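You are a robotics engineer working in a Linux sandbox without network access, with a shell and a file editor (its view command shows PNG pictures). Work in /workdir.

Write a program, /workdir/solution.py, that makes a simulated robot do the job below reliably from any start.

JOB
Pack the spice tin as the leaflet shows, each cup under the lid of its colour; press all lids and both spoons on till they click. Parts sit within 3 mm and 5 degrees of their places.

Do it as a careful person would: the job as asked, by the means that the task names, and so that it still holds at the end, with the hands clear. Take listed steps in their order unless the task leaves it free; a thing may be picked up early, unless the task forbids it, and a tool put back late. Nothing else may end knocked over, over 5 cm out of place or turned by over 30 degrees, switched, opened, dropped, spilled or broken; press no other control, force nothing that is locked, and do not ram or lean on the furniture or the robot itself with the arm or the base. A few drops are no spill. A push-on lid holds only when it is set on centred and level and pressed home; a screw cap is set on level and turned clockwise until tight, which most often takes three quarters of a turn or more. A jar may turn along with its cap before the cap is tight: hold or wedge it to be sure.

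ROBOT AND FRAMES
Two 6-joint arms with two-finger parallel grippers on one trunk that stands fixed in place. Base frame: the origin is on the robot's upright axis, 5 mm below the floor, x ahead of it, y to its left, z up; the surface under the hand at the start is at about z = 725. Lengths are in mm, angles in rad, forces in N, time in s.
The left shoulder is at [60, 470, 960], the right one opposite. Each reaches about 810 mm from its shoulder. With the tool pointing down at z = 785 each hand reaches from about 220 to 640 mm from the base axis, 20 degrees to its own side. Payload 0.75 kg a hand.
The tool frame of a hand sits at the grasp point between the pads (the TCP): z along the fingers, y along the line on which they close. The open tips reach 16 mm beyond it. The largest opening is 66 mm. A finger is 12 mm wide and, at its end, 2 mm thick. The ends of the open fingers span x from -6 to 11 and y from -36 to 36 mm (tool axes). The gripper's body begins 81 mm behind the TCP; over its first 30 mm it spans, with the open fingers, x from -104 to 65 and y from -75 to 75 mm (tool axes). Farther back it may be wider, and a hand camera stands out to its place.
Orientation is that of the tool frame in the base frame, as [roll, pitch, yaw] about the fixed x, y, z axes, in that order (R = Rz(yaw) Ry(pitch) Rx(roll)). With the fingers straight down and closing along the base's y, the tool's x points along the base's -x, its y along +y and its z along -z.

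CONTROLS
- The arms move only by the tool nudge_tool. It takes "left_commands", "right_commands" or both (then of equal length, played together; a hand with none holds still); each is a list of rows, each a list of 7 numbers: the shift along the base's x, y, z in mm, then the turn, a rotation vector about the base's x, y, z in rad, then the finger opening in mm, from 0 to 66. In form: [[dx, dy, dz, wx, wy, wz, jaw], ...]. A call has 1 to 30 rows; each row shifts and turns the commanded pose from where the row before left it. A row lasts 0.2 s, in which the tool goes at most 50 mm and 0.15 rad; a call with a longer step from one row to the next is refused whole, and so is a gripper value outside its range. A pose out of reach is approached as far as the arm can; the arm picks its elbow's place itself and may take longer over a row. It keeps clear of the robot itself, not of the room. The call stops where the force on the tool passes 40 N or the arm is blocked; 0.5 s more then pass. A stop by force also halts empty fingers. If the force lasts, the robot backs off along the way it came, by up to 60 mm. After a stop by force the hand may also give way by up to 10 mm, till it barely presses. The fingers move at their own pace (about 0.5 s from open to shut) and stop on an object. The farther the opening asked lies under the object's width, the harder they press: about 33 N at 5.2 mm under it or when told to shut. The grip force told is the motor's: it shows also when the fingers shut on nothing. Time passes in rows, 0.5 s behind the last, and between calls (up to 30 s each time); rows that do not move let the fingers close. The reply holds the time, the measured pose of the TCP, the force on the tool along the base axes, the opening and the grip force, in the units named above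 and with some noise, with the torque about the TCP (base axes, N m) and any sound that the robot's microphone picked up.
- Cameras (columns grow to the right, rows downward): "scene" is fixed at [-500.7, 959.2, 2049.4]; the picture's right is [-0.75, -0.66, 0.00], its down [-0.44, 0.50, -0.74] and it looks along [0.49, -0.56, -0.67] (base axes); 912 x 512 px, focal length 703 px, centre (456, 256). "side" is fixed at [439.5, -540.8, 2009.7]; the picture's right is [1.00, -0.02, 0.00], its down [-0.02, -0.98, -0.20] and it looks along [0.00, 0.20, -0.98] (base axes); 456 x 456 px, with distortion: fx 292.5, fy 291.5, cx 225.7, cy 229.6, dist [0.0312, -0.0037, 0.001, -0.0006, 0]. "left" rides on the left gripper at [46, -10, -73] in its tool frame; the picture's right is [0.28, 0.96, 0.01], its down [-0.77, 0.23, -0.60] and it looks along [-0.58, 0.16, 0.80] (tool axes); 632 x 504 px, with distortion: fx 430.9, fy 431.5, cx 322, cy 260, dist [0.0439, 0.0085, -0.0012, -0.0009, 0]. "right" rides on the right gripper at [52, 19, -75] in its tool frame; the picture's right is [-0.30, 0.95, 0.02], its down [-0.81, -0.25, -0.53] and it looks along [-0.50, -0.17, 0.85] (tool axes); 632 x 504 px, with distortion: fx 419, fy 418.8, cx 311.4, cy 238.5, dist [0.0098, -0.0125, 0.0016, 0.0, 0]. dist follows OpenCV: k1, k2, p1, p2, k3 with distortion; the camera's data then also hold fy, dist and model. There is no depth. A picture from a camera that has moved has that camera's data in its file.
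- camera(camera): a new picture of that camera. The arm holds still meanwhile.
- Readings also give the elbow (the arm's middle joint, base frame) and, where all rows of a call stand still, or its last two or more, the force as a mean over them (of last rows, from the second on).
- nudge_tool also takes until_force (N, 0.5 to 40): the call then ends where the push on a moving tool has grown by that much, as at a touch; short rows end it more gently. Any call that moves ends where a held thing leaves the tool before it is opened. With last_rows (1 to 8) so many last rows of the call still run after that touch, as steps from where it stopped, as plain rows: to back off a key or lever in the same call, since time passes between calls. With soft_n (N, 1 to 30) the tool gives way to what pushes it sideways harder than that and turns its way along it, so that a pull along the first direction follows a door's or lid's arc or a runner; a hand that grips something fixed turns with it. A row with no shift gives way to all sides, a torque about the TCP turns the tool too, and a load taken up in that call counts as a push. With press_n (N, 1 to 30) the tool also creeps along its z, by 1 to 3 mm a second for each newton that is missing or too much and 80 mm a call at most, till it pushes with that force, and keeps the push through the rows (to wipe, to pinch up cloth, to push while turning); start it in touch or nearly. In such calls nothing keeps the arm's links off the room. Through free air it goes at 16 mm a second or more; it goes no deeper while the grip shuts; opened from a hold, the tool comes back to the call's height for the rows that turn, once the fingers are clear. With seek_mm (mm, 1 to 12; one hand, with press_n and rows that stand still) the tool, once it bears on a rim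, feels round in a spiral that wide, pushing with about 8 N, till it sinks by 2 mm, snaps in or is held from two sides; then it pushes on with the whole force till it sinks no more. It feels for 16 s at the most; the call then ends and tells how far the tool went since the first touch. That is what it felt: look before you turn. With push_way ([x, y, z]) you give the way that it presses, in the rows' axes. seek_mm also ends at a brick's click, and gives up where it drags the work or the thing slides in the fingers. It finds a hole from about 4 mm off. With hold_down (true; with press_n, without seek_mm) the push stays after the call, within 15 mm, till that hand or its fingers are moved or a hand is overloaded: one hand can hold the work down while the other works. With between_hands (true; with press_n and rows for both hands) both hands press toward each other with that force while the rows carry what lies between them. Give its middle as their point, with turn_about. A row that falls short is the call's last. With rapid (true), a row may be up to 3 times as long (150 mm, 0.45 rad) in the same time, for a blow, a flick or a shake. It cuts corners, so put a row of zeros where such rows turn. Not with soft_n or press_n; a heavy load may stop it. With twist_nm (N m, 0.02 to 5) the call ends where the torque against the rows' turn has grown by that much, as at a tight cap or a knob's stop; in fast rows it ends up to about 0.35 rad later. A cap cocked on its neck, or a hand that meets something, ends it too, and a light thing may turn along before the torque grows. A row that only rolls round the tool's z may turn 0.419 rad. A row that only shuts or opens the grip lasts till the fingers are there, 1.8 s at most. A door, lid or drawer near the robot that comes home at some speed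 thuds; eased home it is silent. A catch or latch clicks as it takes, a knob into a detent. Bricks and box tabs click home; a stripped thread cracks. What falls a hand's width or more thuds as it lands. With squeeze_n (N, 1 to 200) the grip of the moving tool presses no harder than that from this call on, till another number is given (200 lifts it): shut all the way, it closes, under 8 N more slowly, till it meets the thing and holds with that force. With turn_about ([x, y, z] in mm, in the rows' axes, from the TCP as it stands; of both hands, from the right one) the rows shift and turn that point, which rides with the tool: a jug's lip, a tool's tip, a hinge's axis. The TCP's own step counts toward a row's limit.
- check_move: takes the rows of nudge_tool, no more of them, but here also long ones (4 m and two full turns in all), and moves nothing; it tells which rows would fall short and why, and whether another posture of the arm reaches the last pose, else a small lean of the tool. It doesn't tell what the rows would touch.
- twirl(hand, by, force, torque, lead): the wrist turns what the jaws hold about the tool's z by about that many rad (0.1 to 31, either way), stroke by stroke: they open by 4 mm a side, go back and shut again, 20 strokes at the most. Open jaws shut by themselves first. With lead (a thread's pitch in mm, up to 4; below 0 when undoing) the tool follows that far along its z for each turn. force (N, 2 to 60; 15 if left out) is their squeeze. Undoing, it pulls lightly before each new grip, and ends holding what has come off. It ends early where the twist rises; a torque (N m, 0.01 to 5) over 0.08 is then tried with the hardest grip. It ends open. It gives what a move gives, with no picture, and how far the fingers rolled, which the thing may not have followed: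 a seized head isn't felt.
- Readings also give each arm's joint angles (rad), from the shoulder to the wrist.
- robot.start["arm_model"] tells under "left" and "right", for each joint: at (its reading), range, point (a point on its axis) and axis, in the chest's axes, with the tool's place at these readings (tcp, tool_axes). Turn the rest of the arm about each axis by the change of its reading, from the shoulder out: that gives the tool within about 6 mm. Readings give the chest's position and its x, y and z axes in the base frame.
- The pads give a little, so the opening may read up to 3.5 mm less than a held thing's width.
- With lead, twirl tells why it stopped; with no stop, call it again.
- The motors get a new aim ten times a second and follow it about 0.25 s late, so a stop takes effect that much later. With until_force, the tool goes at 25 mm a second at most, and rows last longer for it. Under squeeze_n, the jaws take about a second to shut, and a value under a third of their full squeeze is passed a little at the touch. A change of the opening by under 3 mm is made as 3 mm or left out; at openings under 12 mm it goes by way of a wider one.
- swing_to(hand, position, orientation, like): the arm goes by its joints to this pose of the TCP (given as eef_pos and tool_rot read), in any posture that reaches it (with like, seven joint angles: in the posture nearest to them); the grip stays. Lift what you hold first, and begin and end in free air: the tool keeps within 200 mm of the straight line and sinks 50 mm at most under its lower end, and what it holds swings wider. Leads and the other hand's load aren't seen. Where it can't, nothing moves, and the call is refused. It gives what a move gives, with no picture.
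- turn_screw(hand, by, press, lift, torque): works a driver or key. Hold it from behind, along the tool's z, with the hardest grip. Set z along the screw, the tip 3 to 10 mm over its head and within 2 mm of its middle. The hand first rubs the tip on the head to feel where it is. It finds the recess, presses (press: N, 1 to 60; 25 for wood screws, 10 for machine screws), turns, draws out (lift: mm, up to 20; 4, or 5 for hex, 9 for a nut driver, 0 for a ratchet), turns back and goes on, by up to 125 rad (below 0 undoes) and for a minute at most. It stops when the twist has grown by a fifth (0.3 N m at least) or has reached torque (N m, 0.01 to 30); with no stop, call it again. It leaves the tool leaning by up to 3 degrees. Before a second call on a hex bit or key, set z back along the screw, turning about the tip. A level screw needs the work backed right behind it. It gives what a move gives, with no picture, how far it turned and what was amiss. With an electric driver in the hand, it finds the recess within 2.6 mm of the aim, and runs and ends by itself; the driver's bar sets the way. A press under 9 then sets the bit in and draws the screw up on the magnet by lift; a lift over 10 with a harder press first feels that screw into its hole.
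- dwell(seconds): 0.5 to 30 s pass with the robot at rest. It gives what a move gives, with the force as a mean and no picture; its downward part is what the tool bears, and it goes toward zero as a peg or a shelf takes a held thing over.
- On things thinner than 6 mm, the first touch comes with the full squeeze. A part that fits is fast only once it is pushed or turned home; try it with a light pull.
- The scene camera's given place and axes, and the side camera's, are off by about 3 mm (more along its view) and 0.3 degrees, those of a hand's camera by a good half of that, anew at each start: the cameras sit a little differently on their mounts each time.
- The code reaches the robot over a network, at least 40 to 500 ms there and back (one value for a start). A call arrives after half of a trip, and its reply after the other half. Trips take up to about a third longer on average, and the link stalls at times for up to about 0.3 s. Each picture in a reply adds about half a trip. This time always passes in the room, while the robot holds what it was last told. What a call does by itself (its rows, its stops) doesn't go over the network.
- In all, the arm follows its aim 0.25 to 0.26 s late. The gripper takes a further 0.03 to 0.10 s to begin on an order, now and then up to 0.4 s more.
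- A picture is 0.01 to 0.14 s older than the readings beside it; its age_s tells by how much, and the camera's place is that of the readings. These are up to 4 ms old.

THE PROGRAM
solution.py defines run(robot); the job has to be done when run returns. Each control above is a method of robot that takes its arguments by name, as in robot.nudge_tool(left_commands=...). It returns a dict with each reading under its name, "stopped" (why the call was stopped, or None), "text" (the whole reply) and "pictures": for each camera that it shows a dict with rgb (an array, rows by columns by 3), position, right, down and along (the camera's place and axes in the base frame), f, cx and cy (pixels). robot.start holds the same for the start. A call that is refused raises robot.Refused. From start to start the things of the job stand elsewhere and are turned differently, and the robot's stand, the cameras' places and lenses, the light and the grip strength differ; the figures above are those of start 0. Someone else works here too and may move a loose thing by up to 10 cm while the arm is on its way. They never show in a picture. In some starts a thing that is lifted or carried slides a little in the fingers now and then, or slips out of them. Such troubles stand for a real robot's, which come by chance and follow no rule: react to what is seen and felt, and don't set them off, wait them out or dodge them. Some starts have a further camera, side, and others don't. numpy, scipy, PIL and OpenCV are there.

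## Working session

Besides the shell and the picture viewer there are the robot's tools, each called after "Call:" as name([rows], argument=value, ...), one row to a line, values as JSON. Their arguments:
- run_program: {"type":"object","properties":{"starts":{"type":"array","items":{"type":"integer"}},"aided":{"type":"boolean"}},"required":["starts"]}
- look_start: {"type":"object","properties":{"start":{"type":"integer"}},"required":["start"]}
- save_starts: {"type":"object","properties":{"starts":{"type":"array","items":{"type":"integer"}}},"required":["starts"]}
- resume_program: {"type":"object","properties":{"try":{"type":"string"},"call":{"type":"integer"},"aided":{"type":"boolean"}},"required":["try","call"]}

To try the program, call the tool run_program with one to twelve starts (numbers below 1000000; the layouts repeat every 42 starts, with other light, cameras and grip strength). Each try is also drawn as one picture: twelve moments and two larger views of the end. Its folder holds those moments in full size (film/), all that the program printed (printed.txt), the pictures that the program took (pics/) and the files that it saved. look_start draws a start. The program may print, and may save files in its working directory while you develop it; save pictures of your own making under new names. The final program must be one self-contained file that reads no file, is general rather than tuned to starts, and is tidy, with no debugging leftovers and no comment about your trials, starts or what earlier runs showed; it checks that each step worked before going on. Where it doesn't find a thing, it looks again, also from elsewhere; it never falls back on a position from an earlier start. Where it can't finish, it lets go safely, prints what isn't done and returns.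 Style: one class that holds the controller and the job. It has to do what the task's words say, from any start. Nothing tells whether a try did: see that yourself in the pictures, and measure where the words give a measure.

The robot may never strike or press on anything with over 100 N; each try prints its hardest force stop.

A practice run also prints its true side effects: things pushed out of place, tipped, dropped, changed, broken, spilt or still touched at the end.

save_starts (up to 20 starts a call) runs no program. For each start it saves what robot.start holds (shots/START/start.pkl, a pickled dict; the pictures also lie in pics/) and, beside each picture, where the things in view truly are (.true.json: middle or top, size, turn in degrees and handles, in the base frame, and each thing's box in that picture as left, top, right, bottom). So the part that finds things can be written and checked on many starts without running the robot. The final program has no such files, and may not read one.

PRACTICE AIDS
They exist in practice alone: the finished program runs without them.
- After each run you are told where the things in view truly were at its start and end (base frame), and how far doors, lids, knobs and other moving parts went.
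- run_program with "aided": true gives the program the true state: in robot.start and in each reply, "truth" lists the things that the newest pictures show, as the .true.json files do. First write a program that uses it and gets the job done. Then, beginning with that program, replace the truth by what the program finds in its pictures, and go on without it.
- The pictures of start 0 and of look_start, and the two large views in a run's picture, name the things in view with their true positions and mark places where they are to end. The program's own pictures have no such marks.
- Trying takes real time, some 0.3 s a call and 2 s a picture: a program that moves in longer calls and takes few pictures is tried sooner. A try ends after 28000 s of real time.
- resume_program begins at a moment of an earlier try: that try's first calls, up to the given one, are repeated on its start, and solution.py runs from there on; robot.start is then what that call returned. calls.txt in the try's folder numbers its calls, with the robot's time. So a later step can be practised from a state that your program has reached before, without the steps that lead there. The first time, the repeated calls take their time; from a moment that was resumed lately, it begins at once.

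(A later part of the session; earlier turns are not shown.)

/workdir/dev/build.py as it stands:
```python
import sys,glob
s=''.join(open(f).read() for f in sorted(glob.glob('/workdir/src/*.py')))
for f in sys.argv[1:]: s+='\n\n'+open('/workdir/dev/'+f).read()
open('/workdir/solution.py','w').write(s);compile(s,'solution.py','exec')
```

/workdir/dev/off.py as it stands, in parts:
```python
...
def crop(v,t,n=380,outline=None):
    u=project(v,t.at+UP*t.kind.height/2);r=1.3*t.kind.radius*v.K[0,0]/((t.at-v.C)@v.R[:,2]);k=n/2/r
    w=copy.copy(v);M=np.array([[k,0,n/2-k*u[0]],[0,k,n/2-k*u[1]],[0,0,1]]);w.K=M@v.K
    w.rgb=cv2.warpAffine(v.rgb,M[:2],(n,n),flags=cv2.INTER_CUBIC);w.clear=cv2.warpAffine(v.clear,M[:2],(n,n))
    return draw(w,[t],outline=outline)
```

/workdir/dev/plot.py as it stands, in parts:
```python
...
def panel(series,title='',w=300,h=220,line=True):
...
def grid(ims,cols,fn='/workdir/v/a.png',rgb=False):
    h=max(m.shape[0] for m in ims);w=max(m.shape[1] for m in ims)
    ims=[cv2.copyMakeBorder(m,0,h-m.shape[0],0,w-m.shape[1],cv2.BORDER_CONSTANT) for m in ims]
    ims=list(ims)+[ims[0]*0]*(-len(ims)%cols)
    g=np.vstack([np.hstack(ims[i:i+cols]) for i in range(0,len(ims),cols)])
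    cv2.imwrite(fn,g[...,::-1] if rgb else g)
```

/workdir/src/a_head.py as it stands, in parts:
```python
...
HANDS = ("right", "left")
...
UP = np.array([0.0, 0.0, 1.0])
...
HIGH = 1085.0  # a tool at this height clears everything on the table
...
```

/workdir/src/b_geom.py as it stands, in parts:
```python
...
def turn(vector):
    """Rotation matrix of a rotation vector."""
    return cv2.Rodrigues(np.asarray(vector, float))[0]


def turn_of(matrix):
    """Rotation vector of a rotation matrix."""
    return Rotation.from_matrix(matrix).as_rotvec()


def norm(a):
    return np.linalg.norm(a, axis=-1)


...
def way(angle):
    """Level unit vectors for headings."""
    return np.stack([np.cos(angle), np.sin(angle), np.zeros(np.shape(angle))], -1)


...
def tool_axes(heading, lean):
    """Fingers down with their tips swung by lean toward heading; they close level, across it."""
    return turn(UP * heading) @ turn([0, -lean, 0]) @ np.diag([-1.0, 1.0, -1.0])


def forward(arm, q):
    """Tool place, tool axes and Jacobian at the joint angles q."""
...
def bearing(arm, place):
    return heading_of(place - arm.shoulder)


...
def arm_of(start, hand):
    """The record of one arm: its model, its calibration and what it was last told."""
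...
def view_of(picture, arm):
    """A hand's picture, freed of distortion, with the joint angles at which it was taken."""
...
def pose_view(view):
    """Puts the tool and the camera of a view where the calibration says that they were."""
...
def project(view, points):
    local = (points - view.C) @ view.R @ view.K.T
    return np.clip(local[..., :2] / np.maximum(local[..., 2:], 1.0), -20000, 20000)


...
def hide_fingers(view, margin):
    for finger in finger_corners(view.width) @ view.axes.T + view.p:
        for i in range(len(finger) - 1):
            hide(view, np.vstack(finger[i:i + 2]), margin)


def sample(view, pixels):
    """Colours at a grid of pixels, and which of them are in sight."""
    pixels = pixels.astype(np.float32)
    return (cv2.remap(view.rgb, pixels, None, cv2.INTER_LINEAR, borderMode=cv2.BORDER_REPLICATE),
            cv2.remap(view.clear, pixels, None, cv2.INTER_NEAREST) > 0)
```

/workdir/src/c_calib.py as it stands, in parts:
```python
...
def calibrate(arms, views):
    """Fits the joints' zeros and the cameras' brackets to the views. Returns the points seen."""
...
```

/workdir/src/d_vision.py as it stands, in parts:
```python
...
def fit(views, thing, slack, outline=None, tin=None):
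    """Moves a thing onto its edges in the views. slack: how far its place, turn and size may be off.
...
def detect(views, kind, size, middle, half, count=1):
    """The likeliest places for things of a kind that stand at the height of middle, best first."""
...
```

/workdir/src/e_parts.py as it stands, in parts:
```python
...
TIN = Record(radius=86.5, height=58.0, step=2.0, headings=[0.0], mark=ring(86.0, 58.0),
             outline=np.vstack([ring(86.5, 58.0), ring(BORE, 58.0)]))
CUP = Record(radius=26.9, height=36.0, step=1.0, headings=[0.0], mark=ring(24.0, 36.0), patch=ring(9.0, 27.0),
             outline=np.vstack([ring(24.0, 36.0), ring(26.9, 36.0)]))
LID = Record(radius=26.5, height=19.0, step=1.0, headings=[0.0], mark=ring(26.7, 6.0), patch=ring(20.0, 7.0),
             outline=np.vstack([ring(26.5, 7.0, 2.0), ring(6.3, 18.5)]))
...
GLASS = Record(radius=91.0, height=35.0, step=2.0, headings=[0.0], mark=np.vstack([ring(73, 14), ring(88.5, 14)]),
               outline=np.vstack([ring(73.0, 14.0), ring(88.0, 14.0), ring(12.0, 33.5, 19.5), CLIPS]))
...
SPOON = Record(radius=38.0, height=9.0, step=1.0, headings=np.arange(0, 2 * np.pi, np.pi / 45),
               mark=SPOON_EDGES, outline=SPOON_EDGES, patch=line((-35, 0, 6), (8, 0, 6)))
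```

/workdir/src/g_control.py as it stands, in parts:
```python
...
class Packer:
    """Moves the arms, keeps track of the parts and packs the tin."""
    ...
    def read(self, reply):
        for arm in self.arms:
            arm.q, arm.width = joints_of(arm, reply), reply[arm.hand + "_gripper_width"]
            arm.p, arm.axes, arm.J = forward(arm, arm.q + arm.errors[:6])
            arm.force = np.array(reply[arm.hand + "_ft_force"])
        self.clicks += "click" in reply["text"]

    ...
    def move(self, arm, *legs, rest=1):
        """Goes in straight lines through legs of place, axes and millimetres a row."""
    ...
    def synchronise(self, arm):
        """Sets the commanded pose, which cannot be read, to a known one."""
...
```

Call:
run_program(starts=[2,9,11,24,27,30], aided=true)

```text
start 2: the program ran to its end; ended at 130 s after 70 calls; force stops 0; side effects: none; picture: runs/014_start2/film.png
truly, at the start (base frame, mm): round spice tin middle [434.0, -210.0, 745.0], turned -108.0 degrees; salt cup middle [367.0, -468.0, 739.0], turned 100.0 degrees; turmeric cup middle [453.0, -485.0, 739.0], turned -125.0 degrees; mustard cup middle [438.0, -407.0, 739.0], turned 148.0 degrees; chilli cup middle [308.0, -426.0, 739.0], turned 28.0 degrees; cardamom cup middle [310.0, -510.0, 739.0], turned -168.0 degrees; masala cup middle [386.0, -364.0, 739.0], turned -148.0 degrees; cumin cup middle [378.0, -548.0, 739.0], turned -67.0 degrees; white cup lid middle [484.0, 213.0, 731.0], turned -33.0 degrees; yellow cup lid middle [550.0, 126.0, 731.0], turned -92.0 degrees; black cup lid middle [534.0, 249.0, 731.0], turned -128.0 degrees; red cup lid middle [588.0, 220.0, 731.0], turned -10.0 degrees; green cup lid middle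 [490.0, 119.0, 731.0], turned -57.0 degrees; orange cup lid middle [542.0, 184.0, 731.0], turned -174.0 degrees; brown cup lid middle [608.0, 139.0, 731.0], turned 64.0 degrees; glass tin lid middle [480.0, -11.0, 739.0], turned 122.0 degrees
truly, at the end (base frame, mm): round spice tin middle [434.0, -210.0, 745.0], turned -108.0 degrees; salt cup middle [367.0, -468.0, 739.0], turned 100.0 degrees; turmeric cup middle [453.0, -485.0, 739.0], turned -125.0 degrees; mustard cup middle [438.0, -407.0, 739.0], turned 148.0 degrees; chilli cup middle [308.0, -426.0, 739.0], turned 28.0 degrees; cardamom cup middle [310.0, -510.0, 739.0], turned -168.0 degrees; masala cup middle [386.0, -364.0, 739.0], turned -148.0 degrees; cumin cup middle [378.0, -548.0, 739.0], turned -67.0 degrees; white cup lid middle [484.0, 213.0, 731.0], turned -33.0 degrees; yellow cup lid middle [550.0, 126.0, 731.0], turned -92.0 degrees; black cup lid middle [534.0, 249.0, 731.0], turned -128.0 degrees; red cup lid middle [588.0, 220.0, 731.0], turned -10.0 degrees; green cup lid middle [490.0, 119.0, 731.0], turned -57.0 degrees; orange cup lid middle [542.0, 184.0, 731.0], turned -174.0 degrees; brown cup lid middle [608.0, 139.0, 731.0], turned 64.0 degrees; glass tin lid middle [480.0, -11.0, 739.0], turned 122.0 degrees
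36 8.870563300810996

start 9: the program ran to its end; ended at 132 s after 70 calls; force stops 0; side effects: none; picture: runs/014_start9/film.png
truly, at the start (base frame, mm): round spice tin middle [514.0, -19.0, 755.0], turned -76.0 degrees; salt cup middle [541.0, -260.0, 748.0], turned -131.0 degrees; turmeric cup middle [497.0, -309.0, 748.0], turned -149.0 degrees; mustard cup middle [616.0, -260.0, 748.0], turned 47.0 degrees; chilli cup middle [470.0, -238.0, 748.0], turned 136.0 degrees; cardamom cup middle [585.0, -328.0, 748.0], turned -97.0 degrees; masala cup middle [596.0, -192.0, 748.0], turned 152.0 degrees; cumin cup middle [526.0, -176.0, 748.0], turned -78.0 degrees; white cup lid middle [541.0, 458.0, 740.0], turned 101.0 degrees; yellow cup lid middle [447.0, 350.0, 740.0], turned 31.0 degrees; black cup lid middle [471.0, 434.0, 740.0], turned 150.0 degrees; red cup lid middle [487.0, 492.0, 740.0], turned -45.0 degrees; green cup lid middle [424.0, 490.0, 740.0], turned -80.0 degrees; orange cup lid middle [413.0, 408.0, 740.0], turned -26.0 degrees; brown cup lid middle [524.0, 384.0, 740.0], turned 147.0 degrees; glass tin lid middle [539.0, 232.0, 748.0], turned 92.0 degrees
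truly, at the end (base frame, mm): round spice tin middle [514.0, -19.0, 755.0], turned -76.0 degrees; salt cup middle [541.0, -260.0, 748.0], turned -131.0 degrees; turmeric cup middle [497.0, -309.0, 748.0], turned -149.0 degrees; mustard cup middle [616.0, -260.0, 748.0], turned 47.0 degrees; chilli cup middle [470.0, -238.0, 748.0], turned 136.0 degrees; cardamom cup middle [585.0, -328.0, 748.0], turned -97.0 degrees; masala cup middle [596.0, -192.0, 748.0], turned 152.0 degrees; cumin cup middle [526.0, -176.0, 748.0], turned -78.0 degrees; white cup lid middle [541.0, 458.0, 740.0], turned 101.0 degrees; yellow cup lid middle [447.0, 350.0, 740.0], turned 31.0 degrees; black cup lid middle [471.0, 434.0, 740.0], turned 150.0 degrees; red cup lid middle [487.0, 492.0, 740.0], turned -45.0 degrees; green cup lid middle [424.0, 490.0, 740.0], turned -80.0 degrees; orange cup lid middle [413.0, 408.0, 740.0], turned -26.0 degrees; brown cup lid middle [524.0, 384.0, 740.0], turned 147.0 degrees; glass tin lid middle [539.0, 232.0, 748.0], turned 92.0 degrees
36 5.705793929893529

start 11: the program ran to its end; ended at 148 s after 66 calls; force stops 0; side effects: none; picture: runs/014_start11/film.png
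truly, at the start (base frame, mm): round spice tin middle [294.0, -59.0, 755.0], turned 109.0 degrees; salt cup middle [499.0, -338.0, 747.0], turned 110.0 degrees; turmeric cup middle [341.0, -355.0, 747.0], turned -119.0 degrees; mustard cup middle [392.0, -217.0, 747.0], turned -127.0 degrees; chilli cup middle [339.0, -277.0, 747.0], turned -56.0 degrees; cardamom cup middle [426.0, -285.0, 747.0], turned 114.0 degrees; masala cup middle [477.0, -240.0, 747.0], turned 60.0 degrees; cumin cup middle [437.0, -370.0, 747.0], turned -138.0 degrees; white cup lid middle [292.0, 386.0, 739.0], turned 35.0 degrees; yellow cup lid middle [364.0, 394.0, 739.0], turned 96.0 degrees; black cup lid middle [333.0, 335.0, 739.0], turned -75.0 degrees; red cup lid middle [211.0, 378.0, 739.0], turned -145.0 degrees; green cup lid middle [242.0, 442.0, 739.0], turned -129.0 degrees; orange cup lid middle [315.0, 454.0, 739.0], turned 119.0 degrees; brown cup lid middle [272.0, 312.0, 739.0], turned 148.0 degrees; glass tin lid middle [340.0, 163.0, 747.0], turned -146.0 degrees
truly, at the end (base frame, mm): round spice tin middle [294.0, -59.0, 755.0], turned 109.0 degrees; salt cup middle [499.0, -338.0, 747.0], turned 110.0 degrees; turmeric cup middle [341.0, -355.0, 747.0], turned -119.0 degrees; mustard cup middle [392.0, -217.0, 747.0], turned -127.0 degrees; chilli cup middle [339.0, -277.0, 747.0], turned -56.0 degrees; cardamom cup middle [426.0, -285.0, 747.0], turned 114.0 degrees; masala cup middle [477.0, -240.0, 747.0], turned 60.0 degrees; cumin cup middle [437.0, -370.0, 747.0], turned -138.0 degrees; white cup lid middle [292.0, 386.0, 739.0], turned 35.0 degrees; yellow cup lid middle [364.0, 394.0, 739.0], turned 96.0 degrees; black cup lid middle [333.0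, 335.0, 739.0], turned -75.0 degrees; red cup lid middle [211.0, 378.0, 739.0], turned -145.0 degrees; green cup lid middle [242.0, 442.0, 739.0], turned -129.0 degrees; orange cup lid middle [315.0, 454.0, 739.0], turned 119.0 degrees; brown cup lid middle [272.0, 312.0, 739.0], turned 148.0 degrees; glass tin lid middle [340.0, 163.0, 747.0], turned -146.0 degrees
ABORT (True, 'left', array([208.06154692, 297.60848699, 854.53778822]), array([187.98823037, 244.54146001, 820.        ]), array([ 0.85509897, -0.15145008,  2.50318442,  0.0088651 ,  0.78713732,
       -0.29328914]))
34 66.42218157495027

start 24: the program ran to its end; ended at 132 s after 70 calls; force stops 0; side effects: none; picture: runs/014_start24/film.png
truly, at the start (base frame, mm): round spice tin middle [583.0, -83.0, 747.0], turned -75.0 degrees; salt cup middle [439.0, -353.0, 740.0], turned 172.0 degrees; turmeric cup middle [477.0, -247.0, 740.0], turned 134.0 degrees; mustard cup middle [545.0, -232.0, 740.0], turned -101.0 degrees; chilli cup middle [515.0, -384.0, 740.0], turned -73.0 degrees; cardamom cup middle [585.0, -347.0, 740.0], turned 23.0 degrees; masala cup middle [619.0, -257.0, 740.0], turned -109.0 degrees; cumin cup middle [514.0, -320.0, 740.0], turned -3.0 degrees; white cup lid middle [642.0, 414.0, 732.0], turned -99.0 degrees; yellow cup lid middle [535.0, 369.0, 732.0], turned 144.0 degrees; black cup lid middle [628.0, 285.0, 732.0], turned -96.0 degrees; red cup lid middle [597.0, 342.0, 732.0], turned 59.0 degrees; green cup lid middle [580.0, 420.0, 732.0], turned 62.0 degrees; orange cup lid middle [554.0, 290.0, 732.0], turned -90.0 degrees; brown cup lid middle [672.0, 354.0, 732.0], turned -100.0 degrees; glass tin lid middle [585.0, 159.0,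 740.0], turned 50.0 degrees
truly, at the end (base frame, mm): round spice tin middle [583.0, -83.0, 747.0], turned -75.0 degrees; salt cup middle [439.0, -353.0, 740.0], turned 172.0 degrees; turmeric cup middle [477.0, -247.0, 740.0], turned 134.0 degrees; mustard cup middle [545.0, -232.0, 740.0], turned -101.0 degrees; chilli cup middle [515.0, -384.0, 740.0], turned -73.0 degrees; cardamom cup middle [585.0, -347.0, 740.0], turned 23.0 degrees; masala cup middle [619.0, -257.0, 740.0], turned -109.0 degrees; cumin cup middle [514.0, -320.0, 740.0], turned -3.0 degrees; white cup lid middle [642.0, 414.0, 732.0], turned -99.0 degrees; yellow cup lid middle [535.0, 369.0, 732.0], turned 144.0 degrees; black cup lid middle [628.0, 285.0, 732.0], turned -96.0 degrees; red cup lid middle [597.0, 342.0, 732.0], turned 59.0 degrees; green cup lid middle [580.0, 420.0, 732.0], turned 62.0 degrees; orange cup lid middle [554.0, 290.0, 732.0], turned -90.0 degrees; brown cup lid middle [672.0, 354.0, 732.0], turned -100.0 degrees; glass tin lid middle [585.0, 159.0, 740.0], turned 50.0 degrees
36 12.592822112859482

start 27: the program ran to its end; ended at 145 s after 70 calls; force stops 0; side effects: none; picture: runs/014_start27/film.png
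truly, at the start (base frame, mm): round spice tin middle [510.0, -111.0, 745.0], turned -175.0 degrees; salt cup middle [589.0, -425.0, 739.0], turned -111.0 degrees; turmeric cup middle [582.0, -261.0, 739.0], turned -107.0 degrees; mustard cup middle [576.0, -332.0, 739.0], turned -54.0 degrees; chilli cup middle [638.0, -293.0, 739.0], turned -122.0 degrees; cardamom cup middle [517.0, -282.0, 739.0], turned -62.0 degrees; masala cup middle [514.0, -374.0, 739.0], turned -163.0 degrees; cumin cup middle [637.0, -379.0, 739.0], turned -73.0 degrees; white cup lid middle [564.0, 404.0, 730.0], turned -66.0 degrees; yellow cup lid middle [515.0, 270.0, 730.0], turned 50.0 degrees; black cup lid middle [610.0, 345.0, 730.0], turned 147.0 degrees; red cup lid middle [479.0, 386.0, 730.0], turned 52.0 degrees; green cup lid middle [475.0, 324.0, 730.0], turned -76.0 degrees; orange cup lid middle [543.0, 337.0, 730.0], turned 128.0 degrees; brown cup lid middle [590.0, 285.0, 730.0], turned -163.0 degrees; glass tin lid middle [590.0, 153.0, 738.0], turned 169.0 degrees
truly, at the end (base frame, mm): round spice tin middle [510.0, -111.0, 745.0], turned -175.0 degrees; salt cup middle [589.0, -425.0, 739.0], turned -111.0 degrees; turmeric cup middle [582.0, -261.0, 739.0], turned -107.0 degrees; mustard cup middle [576.0, -332.0, 739.0], turned -54.0 degrees; chilli cup middle [638.0, -293.0, 739.0], turned -122.0 degrees; cardamom cup middle [517.0, -282.0, 739.0], turned -62.0 degrees; masala cup middle [514.0, -374.0, 739.0], turned -163.0 degrees; cumin cup middle [637.0, -379.0, 739.0], turned -73.0 degrees; white cup lid middle [564.0, 404.0, 730.0], turned -66.0 degrees; yellow cup lid middle [515.0, 270.0, 730.0], turned 50.0 degrees; black cup lid middle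 [610.0, 345.0, 730.0], turned 147.0 degrees; red cup lid middle [479.0, 386.0, 730.0], turned 52.0 degrees; green cup lid middle [475.0, 324.0, 730.0], turned -76.0 degrees; orange cup lid middle [543.0, 337.0, 730.0], turned 128.0 degrees; brown cup lid middle [590.0, 285.0, 730.0], turned -163.0 degrees; glass tin lid middle [590.0, 153.0, 738.0], turned 169.0 degrees
36 11.523292243591138

start 30: the program ran to its end; ended at 137 s after 70 calls; force stops 0; side effects: none; picture: runs/014_start30/film.png
truly, at the start (base frame, mm): round spice tin middle [471.0, 71.0, 746.0], turned -73.0 degrees; salt cup middle [532.0, -232.0, 739.0], turned -98.0 degrees; turmeric cup middle [443.0, -90.0, 739.0], turned -88.0 degrees; mustard cup middle [462.0, -217.0, 739.0], turned -66.0 degrees; chilli cup middle [599.0, -206.0, 739.0], turned -31.0 degrees; cardamom cup middle [578.0, -117.0, 739.0], turned -35.0 degrees; masala cup middle [531.0, -167.0, 739.0], turned 102.0 degrees; cumin cup middle [512.0, -90.0, 739.0], turned -18.0 degrees; white cup lid middle [301.0, 390.0, 731.0], turned -92.0 degrees; yellow cup lid middle [401.0, 492.0, 731.0], turned 143.0 degrees; black cup lid middle [357.0, 538.0, 731.0], turned 175.0 degrees; red cup lid middle [299.0, 512.0, 731.0], turned -4.0 degrees; green cup lid middle [264.0, 458.0, 731.0], turned -125.0 degrees; orange cup lid middle [344.0, 472.0, 731.0], turned 37.0 degrees; brown cup lid middle [413.0, 427.0, 731.0], turned -11.0 degrees; glass tin lid middle [427.0, 278.0, 739.0], turned -177.0 degrees
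truly, at the end (base frame, mm): round spice tin middle [471.0, 71.0, 746.0], turned -73.0 degrees; salt cup middle [532.0, -232.0, 739.0], turned -98.0 degrees; turmeric cup middle [443.0, -90.0, 739.0], turned -88.0 degrees; mustard cup middle [462.0, -217.0, 739.0], turned -66.0 degrees; chilli cup middle [599.0, -206.0, 739.0], turned -31.0 degrees; cardamom cup middle [578.0, -117.0, 739.0], turned -35.0 degrees; masala cup middle [531.0, -167.0, 739.0], turned 102.0 degrees; cumin cup middle [512.0, -90.0, 739.0], turned -18.0 degrees; white cup lid middle [301.0, 390.0, 731.0], turned -92.0 degrees; yellow cup lid middle [401.0, 492.0, 731.0], turned 143.0 degrees; black cup lid middle [357.0, 538.0, 731.0], turned 175.0 degrees; red cup lid middle [299.0, 512.0, 731.0], turned -4.0 degrees; green cup lid middle [264.0, 458.0, 731.0], turned -125.0 degrees; orange cup lid middle [344.0, 472.0, 731.0], turned 37.0 degrees; brown cup lid middle [413.0, 427.0, 731.0], turned -11.0 degrees; glass tin lid middle [427.0, 278.0, 739.0], turned -177.0 degrees
36 14.710076708482472
```

```bash
cd /workdir && cat >> dev/off.py <<'E'
def load(run,tags=None):
    import json
    S,log,pics=pickle.load(open(f'/workdir/runs/{run}/log.pkl','rb'));arms=[arm_of(S,h) for h in HANDS];V=[]
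    for h,tag,q,w,p in pics:
        if tags and tag not in tags: continue
        a=arms[HANDS.index(h)];a.q=q;a.width=w;v=view_of(p,a);hide_fingers(v,6);v.tag=tag;V.append(v)
    return {t['name']:t for t in S['truth']},arms,V,log,S
E
cat > dev/t3.py <<'E'
exec(open('/workdir/dev/off.py').read())
ims=[]
for st in (2,9,11,24,27,30):
    T,arms,V,log,S=load(f'014_start{st}')
    if st==11: print(log[-1][:5],forward(arms[1],log[-1][2]+log[-1][4])[0])
    for j in (1,2):
        ims.append(panel([([abs(e[6][2,j]) for e in log if e[0]==h and e[5][j]*sg>.02],[e[2][j]*1e3 for e in log if e[0]==h and e[5][j]*sg>.02]) for h in HANDS for sg in (1,-1)],'%d j%d'%(st,j),line=False))
    t=time.time();pts=calibrate(arms,V);print(st,len(pts),round(time.time()-t,1))
    for a in arms: print('  ',a.errors[:6]*1e3,a.errors[6:9],a.errors[9:]*1e3)
    pickle.dump(([a.errors for a in arms],[v.slop for v in V],pts),open(f'v/c14_{st}.pkl','wb'))
grid(ims,6)
E
python dev/t3.py; tail -5 runs/014_start11/calls.txt
```

```text
2 263 18.2
   [ -4.75  -1.33   4.12  16.89   3.78 -18.73] [2.73 1.71 0.11] [ 1.55  0.24 -0.11]
   [  4.22   5.87  -5.49 -17.62  27.81  16.06] [-0.6   1.99 -3.33] [-0.45 -1.78 -0.09]
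9 250 24.1
   [  0.95  -0.55  -5.12  -5.23   8.29 -18.  ] [0.04 0.09 1.51] [ 1.19 -0.78 -0.1 ]
   [-1.76 -2.48 -2.4   6.41  3.81 36.24] [-2.27  0.    1.98] [ 1.73 -1.29 -0.21]
('left', array([20.07, 53.07, 34.54]), array([ 0.2 ,  0.14,  0.02, -0.02, -0.25,  0.36]), array([ 1.,  1., -1., -1., -1.,  1.]), array([ 0.86, -0.15,  2.5 ,  0.01,  0.79, -0.29])) [183.62 252.89 817.96]
11 209 17.9
   [-16.73   0.15  -2.42  48.94 -12.34 -48.46] [-0.01  0.78  0.06] [-2.58 -2.07 -0.27]
   [-9.9   2.78 -7.04 23.6  -6.63 15.44] [-0.57  1.91 -3.08] [ 1.49  1.12 -0.09]
24 125 21.6
   [  3.64   3.19   2.66 -39.64  20.88  -8.92] [-1.31  0.61 -1.28] [ 2.3   2.98 -0.05]
   [ 17.69   5.2   -2.44 -21.59 -16.22  28.93] [ 1.54  2.3  -3.83] [ 1.58 -1.2  -0.16]
27 247 15.4
   [ 12.79   7.11  -1.98  -2.45 -47.86   3.54] [ 0.44 -1.47 -0.83] [ 1.97 -0.71  0.02]
   [ 13.54   8.88  -3.91 -73.38  -0.84  -0.01] [ 1.02  0.57 -4.21] [-1.75  0.62  0.  ]
30 200 24.3
   [-21.66  -7.47   3.66  90.08  -3.7   45.59] [ 0.14 -0.04 -2.36] [-0.24 -1.65  0.26]
   [-21.64  -5.77   2.15  28.33  48.23 -21.1 ] [ 0.85  1.62 -0.04] [ 0.9  -1.47  0.12]
62 140.0 s nudge_tool
63 140.4 s camera
64 144.9 s nudge_tool
65 145.3 s camera
66 147.4 s nudge_tool
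```

View /workdir/v/a.png

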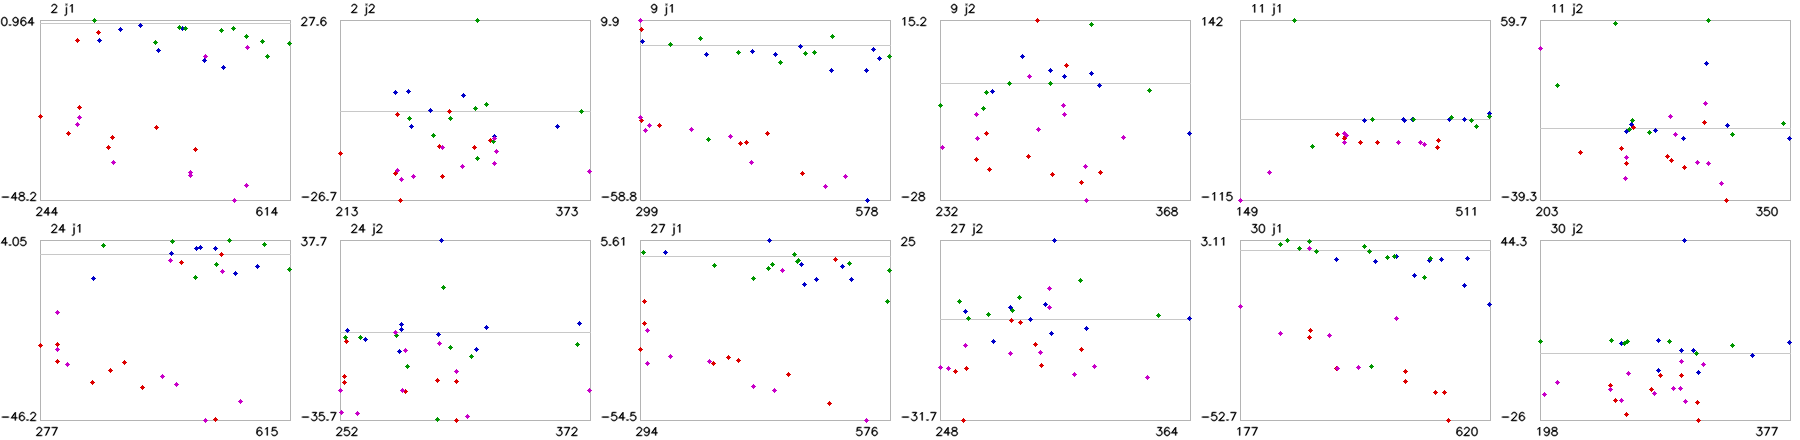

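View /workdir/runs/014_start11/film.png

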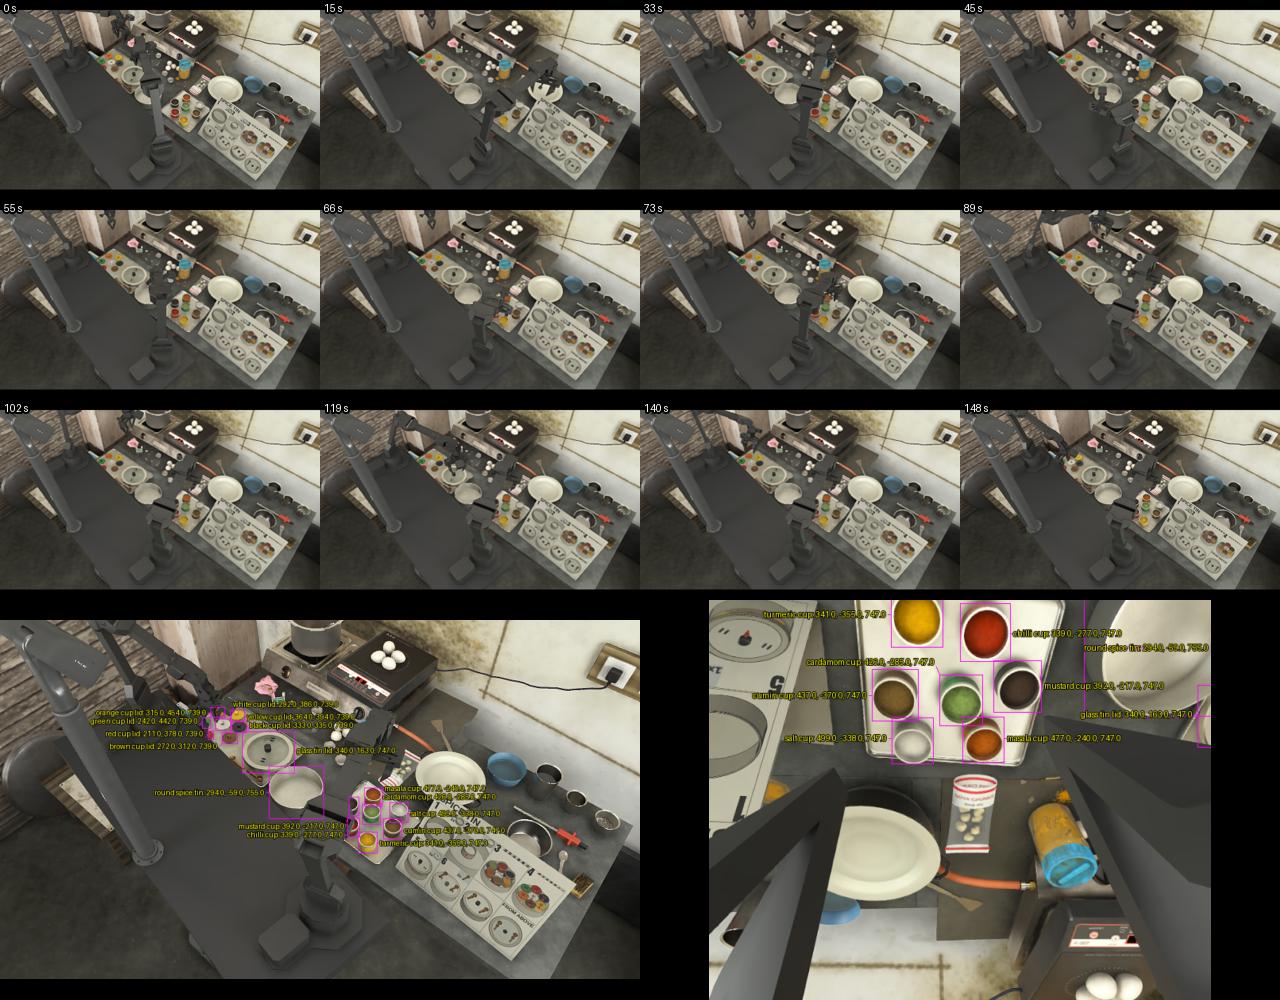

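```bash
cd /workdir && cat > dev/x_chk.py <<'E'
def run(robot):
    P=Packer(robot);P.read(robot.start)
    for a in P.arms:
        P.move(a,(a.p*[1,1,0]+UP*HIGH-30*way(bearing(a,a.p)),a.axes,45),(a.shoulder*[1,1,0]+300*way(a.side*.45)+UP*HIGH,tool_axes(a.side*.45,0),45));P.synchronise(a)
    a=P.left;p0,R0,_=forward(a,a.aim);n=0
    for y in (470,380,250,100,-60):
      for hd,lean in ((None,0),(0,0),(-1.57,0),(None,-.25),(None,.3)):
        out=[]
        for z in (740,780,820,860,900):
            R=tool_axes(bearing(a,np.array([220,y,0])) if hd is None else hd,lean);p=np.array([330 if y>0 else 310,y,z])
            rows=[[*(p-p0),*turn_of(R@R0.T),30]]+[[-8,0,0,0,0,0,30]]*26
            r=robot.check_move(left_commands=[[float(x) for x in w] for w in rows])
            if n<3 or n==52: print(r)
            n+=1
            import re
            m=re.search(r'[Rr]ows? (\d+)',r['text']);out.append(int(p[0]-8*(int(m.group(1))-2)) if m else None)
        print(y,hd,lean,out)
E
python dev/build.py x_chk.py
```

```text
(no output)
```

Call:
run_program(starts=[11], aided=true)

```text
start 11: the program ran to its end; ended at 57 s after 129 calls; force stops 0; side effects: none; picture: runs/015_start11/film.png
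truly, at the start (base frame, mm): round spice tin middle [294.0, -59.0, 755.0], turned 109.0 degrees; salt cup middle [499.0, -338.0, 747.0], turned 110.0 degrees; turmeric cup middle [341.0, -355.0, 747.0], turned -119.0 degrees; mustard cup middle [392.0, -217.0, 747.0], turned -127.0 degrees; chilli cup middle [339.0, -277.0, 747.0], turned -56.0 degrees; cardamom cup middle [426.0, -285.0, 747.0], turned 114.0 degrees; masala cup middle [477.0, -240.0, 747.0], turned 60.0 degrees; cumin cup middle [437.0, -370.0, 747.0], turned -138.0 degrees; white cup lid middle [292.0, 386.0, 739.0], turned 35.0 degrees; yellow cup lid middle [364.0, 394.0, 739.0], turned 96.0 degrees; black cup lid middle [333.0, 335.0, 739.0], turned -75.0 degrees; red cup lid middle [211.0, 378.0, 739.0], turned -145.0 degrees; green cup lid middle [242.0, 442.0, 739.0], turned -129.0 degrees; orange cup lid middle [315.0, 454.0, 739.0], turned 119.0 degrees; brown cup lid middle [272.0, 312.0, 739.0], turned 148.0 degrees; glass tin lid middle [340.0, 163.0, 747.0], turned -146.0 degrees
truly, at the end (base frame, mm): round spice tin middle [294.0, -59.0, 755.0], turned 109.0 degrees; salt cup middle [499.0, -338.0, 747.0], turned 110.0 degrees; turmeric cup middle [341.0, -355.0, 747.0], turned -119.0 degrees; mustard cup middle [392.0, -217.0, 747.0], turned -127.0 degrees; chilli cup middle [339.0, -277.0, 747.0], turned -56.0 degrees; cardamom cup middle [426.0, -285.0, 747.0], turned 114.0 degrees; masala cup middle [477.0, -240.0, 747.0], turned 60.0 degrees; cumin cup middle [437.0, -370.0, 747.0], turned -138.0 degrees; white cup lid middle [292.0, 386.0, 739.0], turned 35.0 degrees; yellow cup lid middle [364.0, 394.0, 739.0], turned 96.0 degrees; black cup lid middle [333.0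, 335.0, 739.0], turned -75.0 degrees; red cup lid middle [211.0, 378.0, 739.0], turned -145.0 degrees; green cup lid middle [242.0, 442.0, 739.0], turned -129.0 degrees; orange cup lid middle [315.0, 454.0, 739.0], turned 119.0 degrees; brown cup lid middle [272.0, 312.0, 739.0], turned 148.0 degrees; glass tin lid middle [340.0, 163.0, 747.0], turned -146.0 degrees
, 'foot_top_z': [728.0, 766.0]}, {'name': 'mustard cup', 'centre': [392.0, -217.0, 747.0], 'size': [56.0, 56.0, 37.0], 'yaw': -127.0, 'tilt': 0, 'foot_top_z': [728.0, 766.0]}, {'name': 'chilli cup', 'centre': [339.0, -277.0, 747.0], 'size': [56.0, 56.0, 37.0], 'yaw': -56.0, 'tilt': 0, 'foot_top_z': [728.0, 766.0]}, {'name': 'cardamom cup', 'centre': [426.0, -285.0, 747.0], 'size': [56.0, 56.0, 37.0], 'yaw': 114.0, 'tilt': 0, 'foot_top_z': [728.0, 766.0]}, {'name': 'masala cup', 'centre': [477.0, -240.0, 747.0], 'size': [56.0, 56.0, 37.0], 'yaw': 60.0, 'tilt': 0, 'foot_top_z': [728.0, 766.0]}, {'name': 'cumin cup', 'centre': [437.0, -370.0, 747.0], 'size': [56.0, 56.0, 37.0], 'yaw': -138.0, 'tilt': 0, 'foot_top_z': [728.0, 766.0]}, {'name': 'white cup lid', 'centre': [292.0, 386.0, 739.0], 'size': [55.0, 55.0, 20.0], 'yaw': 35.0, 'tilt': 0, 'foot_top_z': [729.0, 748.0]}, {'name': 'yellow cup lid', 'centre': [364.0, 394.0, 739.0], 'size': [55.0, 55.0, 20.0], 'yaw': 96.0, 'tilt': 0, 'foot_top_z': [729.0, 748.0]}, {'name': 'black cup lid', 'centre': [333.0, 335.0, 739.0], 'size': [55.0, 55.0, 20.0], 'yaw': -75.0, 'tilt': 0, 'foot_top_z': [729.0, 748.0]}, {'name': 'red cup lid', 'centre': [211.0, 378.0, 739.0], 'size': [55.0, 55.0, 20.0], 'yaw': -145.0, 'tilt': 0, 'foot_top_z': [729.0, 748.0]}, {'name': 'green cup lid', 'centre': [242.0, 442.0, 739.0], 'size': [55.0, 55.0, 20.0], 'yaw': -129.0, 'tilt': 0, 'foot_top_z':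 [729.0, 748.0]}, {'name': 'orange cup lid', 'centre': [315.0, 454.0, 739.0], 'size': [55.0, 55.0, 20.0], 'yaw': 119.0, 'tilt': 0, 'foot_top_z': [729.0, 748.0]}, {'name': 'brown cup lid', 'centre': [272.0, 312.0, 739.0], 'size': [55.0, 55.0, 20.0], 'yaw': 148.0, 'tilt': 0, 'foot_top_z': [729.0, 748.0]}, {'name': 'glass tin lid', 'centre': [340.0, 163.0, 747.0], 'size': [189.0, 189.0, 37.0], 'yaw': -146.0, 'tilt': 0, 'foot_top_z': [729.0, 765.0]}], 'pictures': {}}
250 None 0 [250, 242, 226, None, None]
250 0 0 [242, 210, 194, None, None]
250 -1.57 0 [258, 242, 226, None, None]
250 None -0.25 [234, 234, 226, None, None]
250 None 0.3 [266, 250, 234, None, None]
100 None 0 [258, 242, 226, None, None]
100 0 0 [242, 210, 194, None, None]
100 -1.57 0 [258, 242, 226, None, None]
100 None -0.25 [250, 242, 226, None, None]
100 None 0.3 [266, 250, 234, None, None]
-60 None 0 [254, 246, 230, None, None]
-60 0 0 [246, 206, 198, None, None]
-60 -1.57 0 [254, 238, 230, None, None]
-60 None -0.25 [318, 318, 318, 318, 318]
-60 None 0.3 [262, 246, 238, None, None]
```

```bash
cd /workdir && cut -c1-700 runs/015_start11/printed.txt | head -16
```

```text
{'stopped': None, 'text': "left hand would fall short: row 13, 14, 15, 16, 17, 18, 19, 20, 21, 22, 23, 24, 25, 26, 27 (row 13: the arm would meet the robot's body; short by 9.0 mm and 0.0 rad; no clear posture reaches the last pose from here)", 'left hand would fall short': "row 13, 14, 15, 16, 17, 18, 19, 20, 21, 22, 23, 24, 25, 26, 27 (row 13: the arm would meet the robot's body; short by 9.0 mm and 0.0 rad; no clear posture reaches the last pose from here)", 'truth': [{'name': 'round spice tin', 'centre': [294.0, -59.0, 755.0], 'size': [180.0, 180.0, 60.0], 'yaw': 109.0, 'tilt': 0, 'foot_top_z': [725.0, 785.0]}, {'name': 'salt cup', 'centre':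 [499.0, -338.0, 747.0], 'size': [56.0, 56.0, 3
{'stopped': None, 'text': "left hand would fall short: row 14, 15, 16, 17, 18, 19, 20, 21, 22, 23, 24, 25, 26, 27 (row 14: the arm would meet the robot's body; short by 7.0 mm and 0.0 rad; no clear posture reaches the last pose from here)", 'left hand would fall short': "row 14, 15, 16, 17, 18, 19, 20, 21, 22, 23, 24, 25, 26, 27 (row 14: the arm would meet the robot's body; short by 7.0 mm and 0.0 rad; no clear posture reaches the last pose from here)", 'truth': [{'name': 'round spice tin', 'centre': [294.0, -59.0, 755.0], 'size': [180.0, 180.0, 60.0], 'yaw': 109.0, 'tilt': 0, 'foot_top_z': [725.0, 785.0]}, {'name': 'salt cup', 'centre': [499.0, -338.0, 747.0], 'size': [56.0, 56.0, 37.0], 'y
{'stopped': None, 'text': "left hand would fall short: row 16, 17, 18, 19, 20, 21, 22, 23, 24, 25, 26, 27 (row 16: the arm would meet the robot's body; short by 5.0 mm and 0.0 rad; no clear posture reaches the last pose from here)", 'left hand would fall short': "row 16, 17, 18, 19, 20, 21, 22, 23, 24, 25, 26, 27 (row 16: the arm would meet the robot's body; short by 5.0 mm and 0.0 rad; no clear posture reaches the last pose from here)", 'truth': [{'name': 'round spice tin', 'centre': [294.0, -59.0, 755.0], 'size': [180.0, 180.0, 60.0], 'yaw': 109.0, 'tilt': 0, 'foot_top_z': [725.0, 785.0]}, {'name': 'salt cup', 'centre': [499.0, -338.0, 747.0], 'size': [56.0, 56.0, 37.0], 'yaw': 110.0, 'til
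470 None 0 [242, 234, 218, 186, 178]
470 0 0 [242, 234, 218, 186, 178]
470 -1.57 0 [258, 250, 234, 218, 202]
470 None -0.25 [218, 210, 194, 186, 178]
470 None 0.3 [266, 258, 250, 218, 186]
380 None 0 [242, 234, 218, 162, 154]
380 0 0 [242, 210, 194, 178, 170]
380 -1.57 0 [258, 242, 226, 202, 170]
380 None -0.25 [218, 218, 210, 162, 154]
380 None 0.3 [338, 258, 242, 202, 146]
{'stopped': None, 'text': "left hand would fall short: row 15, 16, 17, 18, 19, 20, 21, 22, 23, 24, 25, 26, 27 (row 15: the arm would meet the robot's body; short by 7.0 mm and 0.0 rad; no clear posture reaches the last pose from here)", 'left hand would fall short': "row 15, 16, 17, 18, 19, 20, 21, 22, 23, 24, 25, 26, 27 (row 15: the arm would meet the robot's body; short by 7.0 mm and 0.0 rad; no clear posture reaches the last pose from here)", 'truth': [{'name': 'round spice tin', 'centre': [294.0, -59.0, 755.0], 'size': [180.0, 180.0, 60.0], 'yaw': 109.0, 'tilt': 0, 'foot_top_z': [725.0, 785.0]}, {'name': 'salt cup', 'centre': [499.0, -338.0, 747.0], 'size': [56.0, 56.0, 37.0], 'yaw': 110
250 None 0 [250, 242, 226, None, None]
250 0 0 [242, 210, 194, None, None]
```

View /workdir/shots/11/pics/000_side.png

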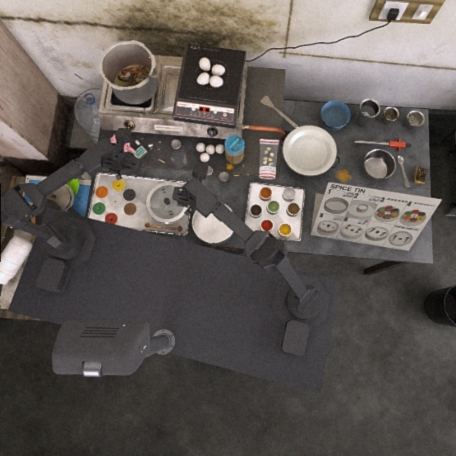

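```bash
cd /workdir && cat >> dev/off.py <<'E'
def load14(st):
    T,arms,V,log,S=load(f'014_start{st}');E,SL,pts=pickle.load(open(f'/workdir/v/c14_{st}.pkl','rb'))
    for a,e in zip(arms,E): a.errors=e
    for v,s in zip(V,SL): v.slop=s;pose_view(v)
    return T,arms,V,pts,S
def near(V,c,n=10,r=20): return sorted([v for v in V if sample(v,project(v,(c+r*way(np.arange(12)))[None]))[1].mean()>.8],key=lambda v:norm(v.C-c))[:n]
def foot(t): return np.r_[t['centre'][:2],t['foot_top_z'][0]]
E
cat > dev/t3.py <<'E'
exec(open('/workdir/dev/off.py').read())
ims=[]
for st in (2,9,11,24,27,30):
    T,arms,V,pts,S=load14(st);s=T['round spice tin']['size'][0]/173;print(st,s,'table',T['round spice tin']['foot_top_z'][0],np.histogram(pts[:,2],np.arange(700,745,2))[0])
    D=[];C=[];Z=[]
    for n,t in T.items():
        kind=CUP if n.endswith('cup') else LID if n.endswith('cup lid') else GLASS if 'glass' in n else TIN
        c=foot(t);W=near(V,c);x=detect(W,kind,s,c,25)
        if not x: print('none',n);continue
        x=x[0]
        if kind is GLASS: x.axes=turn(UP*np.radians(t['yaw']+90));g=x
        q=fit(W,x,[1,1,2,0,0,.01,.01]);D.append(x.at-c);C.append(c);Z.append([x.size/s,x.score,*q])
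    D=np.array(D);C=np.array(C)-np.mean(C,0);A=np.vstack([np.c_[np.eye(3),np.cross(np.eye(3),c).T] for c in C]);x=np.linalg.lstsq(A,D.ravel(),rcond=None)[0];r=(D.ravel()-A@x).reshape(-1,3)
    print('  rigid',x[:3],x[3:]*1e3,'rms',r.std(0),'max',abs(r).max(0),'Z',np.mean(Z,0),np.min(Z,0))
    W=[v for v in V if v.tag=='close'] or V[-2:]
    t=detect(near(V,g.at+[-110,0,0]),SPOON,s,g.at+[-110,0,0],110,1)[0]
    ims+=[crop(w,t,450,SPOON.outline[:0]) for w in near(V,t.at,2)]
grid(ims,4,rgb=True)
E
python dev/t3.py
```

```text
2 0.930635838150289 table 719.0 [ 0  0  0  0  0  0  2 16 68 31  8  5  9  7  8  7  6 12 10  1  0  1]
  rigid [-2.73  1.54 -0.96] [3.46 0.07 1.79] rms [0.33 0.35 0.47] max [0.8  0.65 0.93] Z [1.   0.71 0.79 8.66] [0.99 0.6  0.65 4.78]
9 0.9710982658959537 table 727.0 [ 0  0  0  0  0  0  0  0  0  1  0  0  1 11 44 28  7  2  4  7  7 10]
  rigid [ 0.49 -0.28  1.8 ] [ 1.67 -3.34  0.31] rms [0.28 0.28 0.4 ] max [0.5  0.77 0.87] Z [1.   0.71 0.82 8.5 ] [0.99 0.63 0.73 5.58]
11 1.0404624277456647 table 725.0 [ 0  0  0  0  0  0  0  0  0  0  1  1 37 25  9  3  7  9  2  8 12  2]
  rigid [3.92 0.72 0.9 ] [ 1.28 -0.96 -0.19] rms [0.41 0.68 0.36] max [0.77 1.17 0.78] Z [1.   0.72 0.81 8.01] [0.99 0.54 0.65 3.84]
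24 0.930635838150289 table 720.0 [ 0  0  0  0  0  0  0  0  6 17 11  2  3  7  5  8  4  4  5  6  0  0]
  rigid [-1.01 -4.51 -1.17] [ 0.74  3.73 -8.46] rms [0.31 0.35 0.3 ] max [0.83 0.61 0.58] Z [1.   0.71 0.86 9.14] [0.99 0.61 0.78 6.37]
27 0.9479768786127167 table 718.0 [ 0  0  0  0  1  3 32 60 18  6  1 10 12 10  8  5 11  2  2  3  2  1]
  rigid [ 4.13  6.21 -3.03] [-0.56  3.46  9.48] rms [0.28 0.53 0.34] max [0.53 0.94 0.83] Z [1.   0.61 0.87 9.27] [0.99 0.51 0.78 6.7 ]
30 0.9653179190751445 table 718.0 [ 0  0  0  0  0  0  0  1  1 20 23  6  4  6  7 10 11 16  5  4  0  5]
  rigid [-5.64  4.98  0.93] [-2.71 -1.38 11.57] rms [0.47 1.05 0.43] max [0.96 1.86 1.2 ] Z [0.99 0.72 0.75 8.44] [0.99 0.63 0.63 5.84]
```

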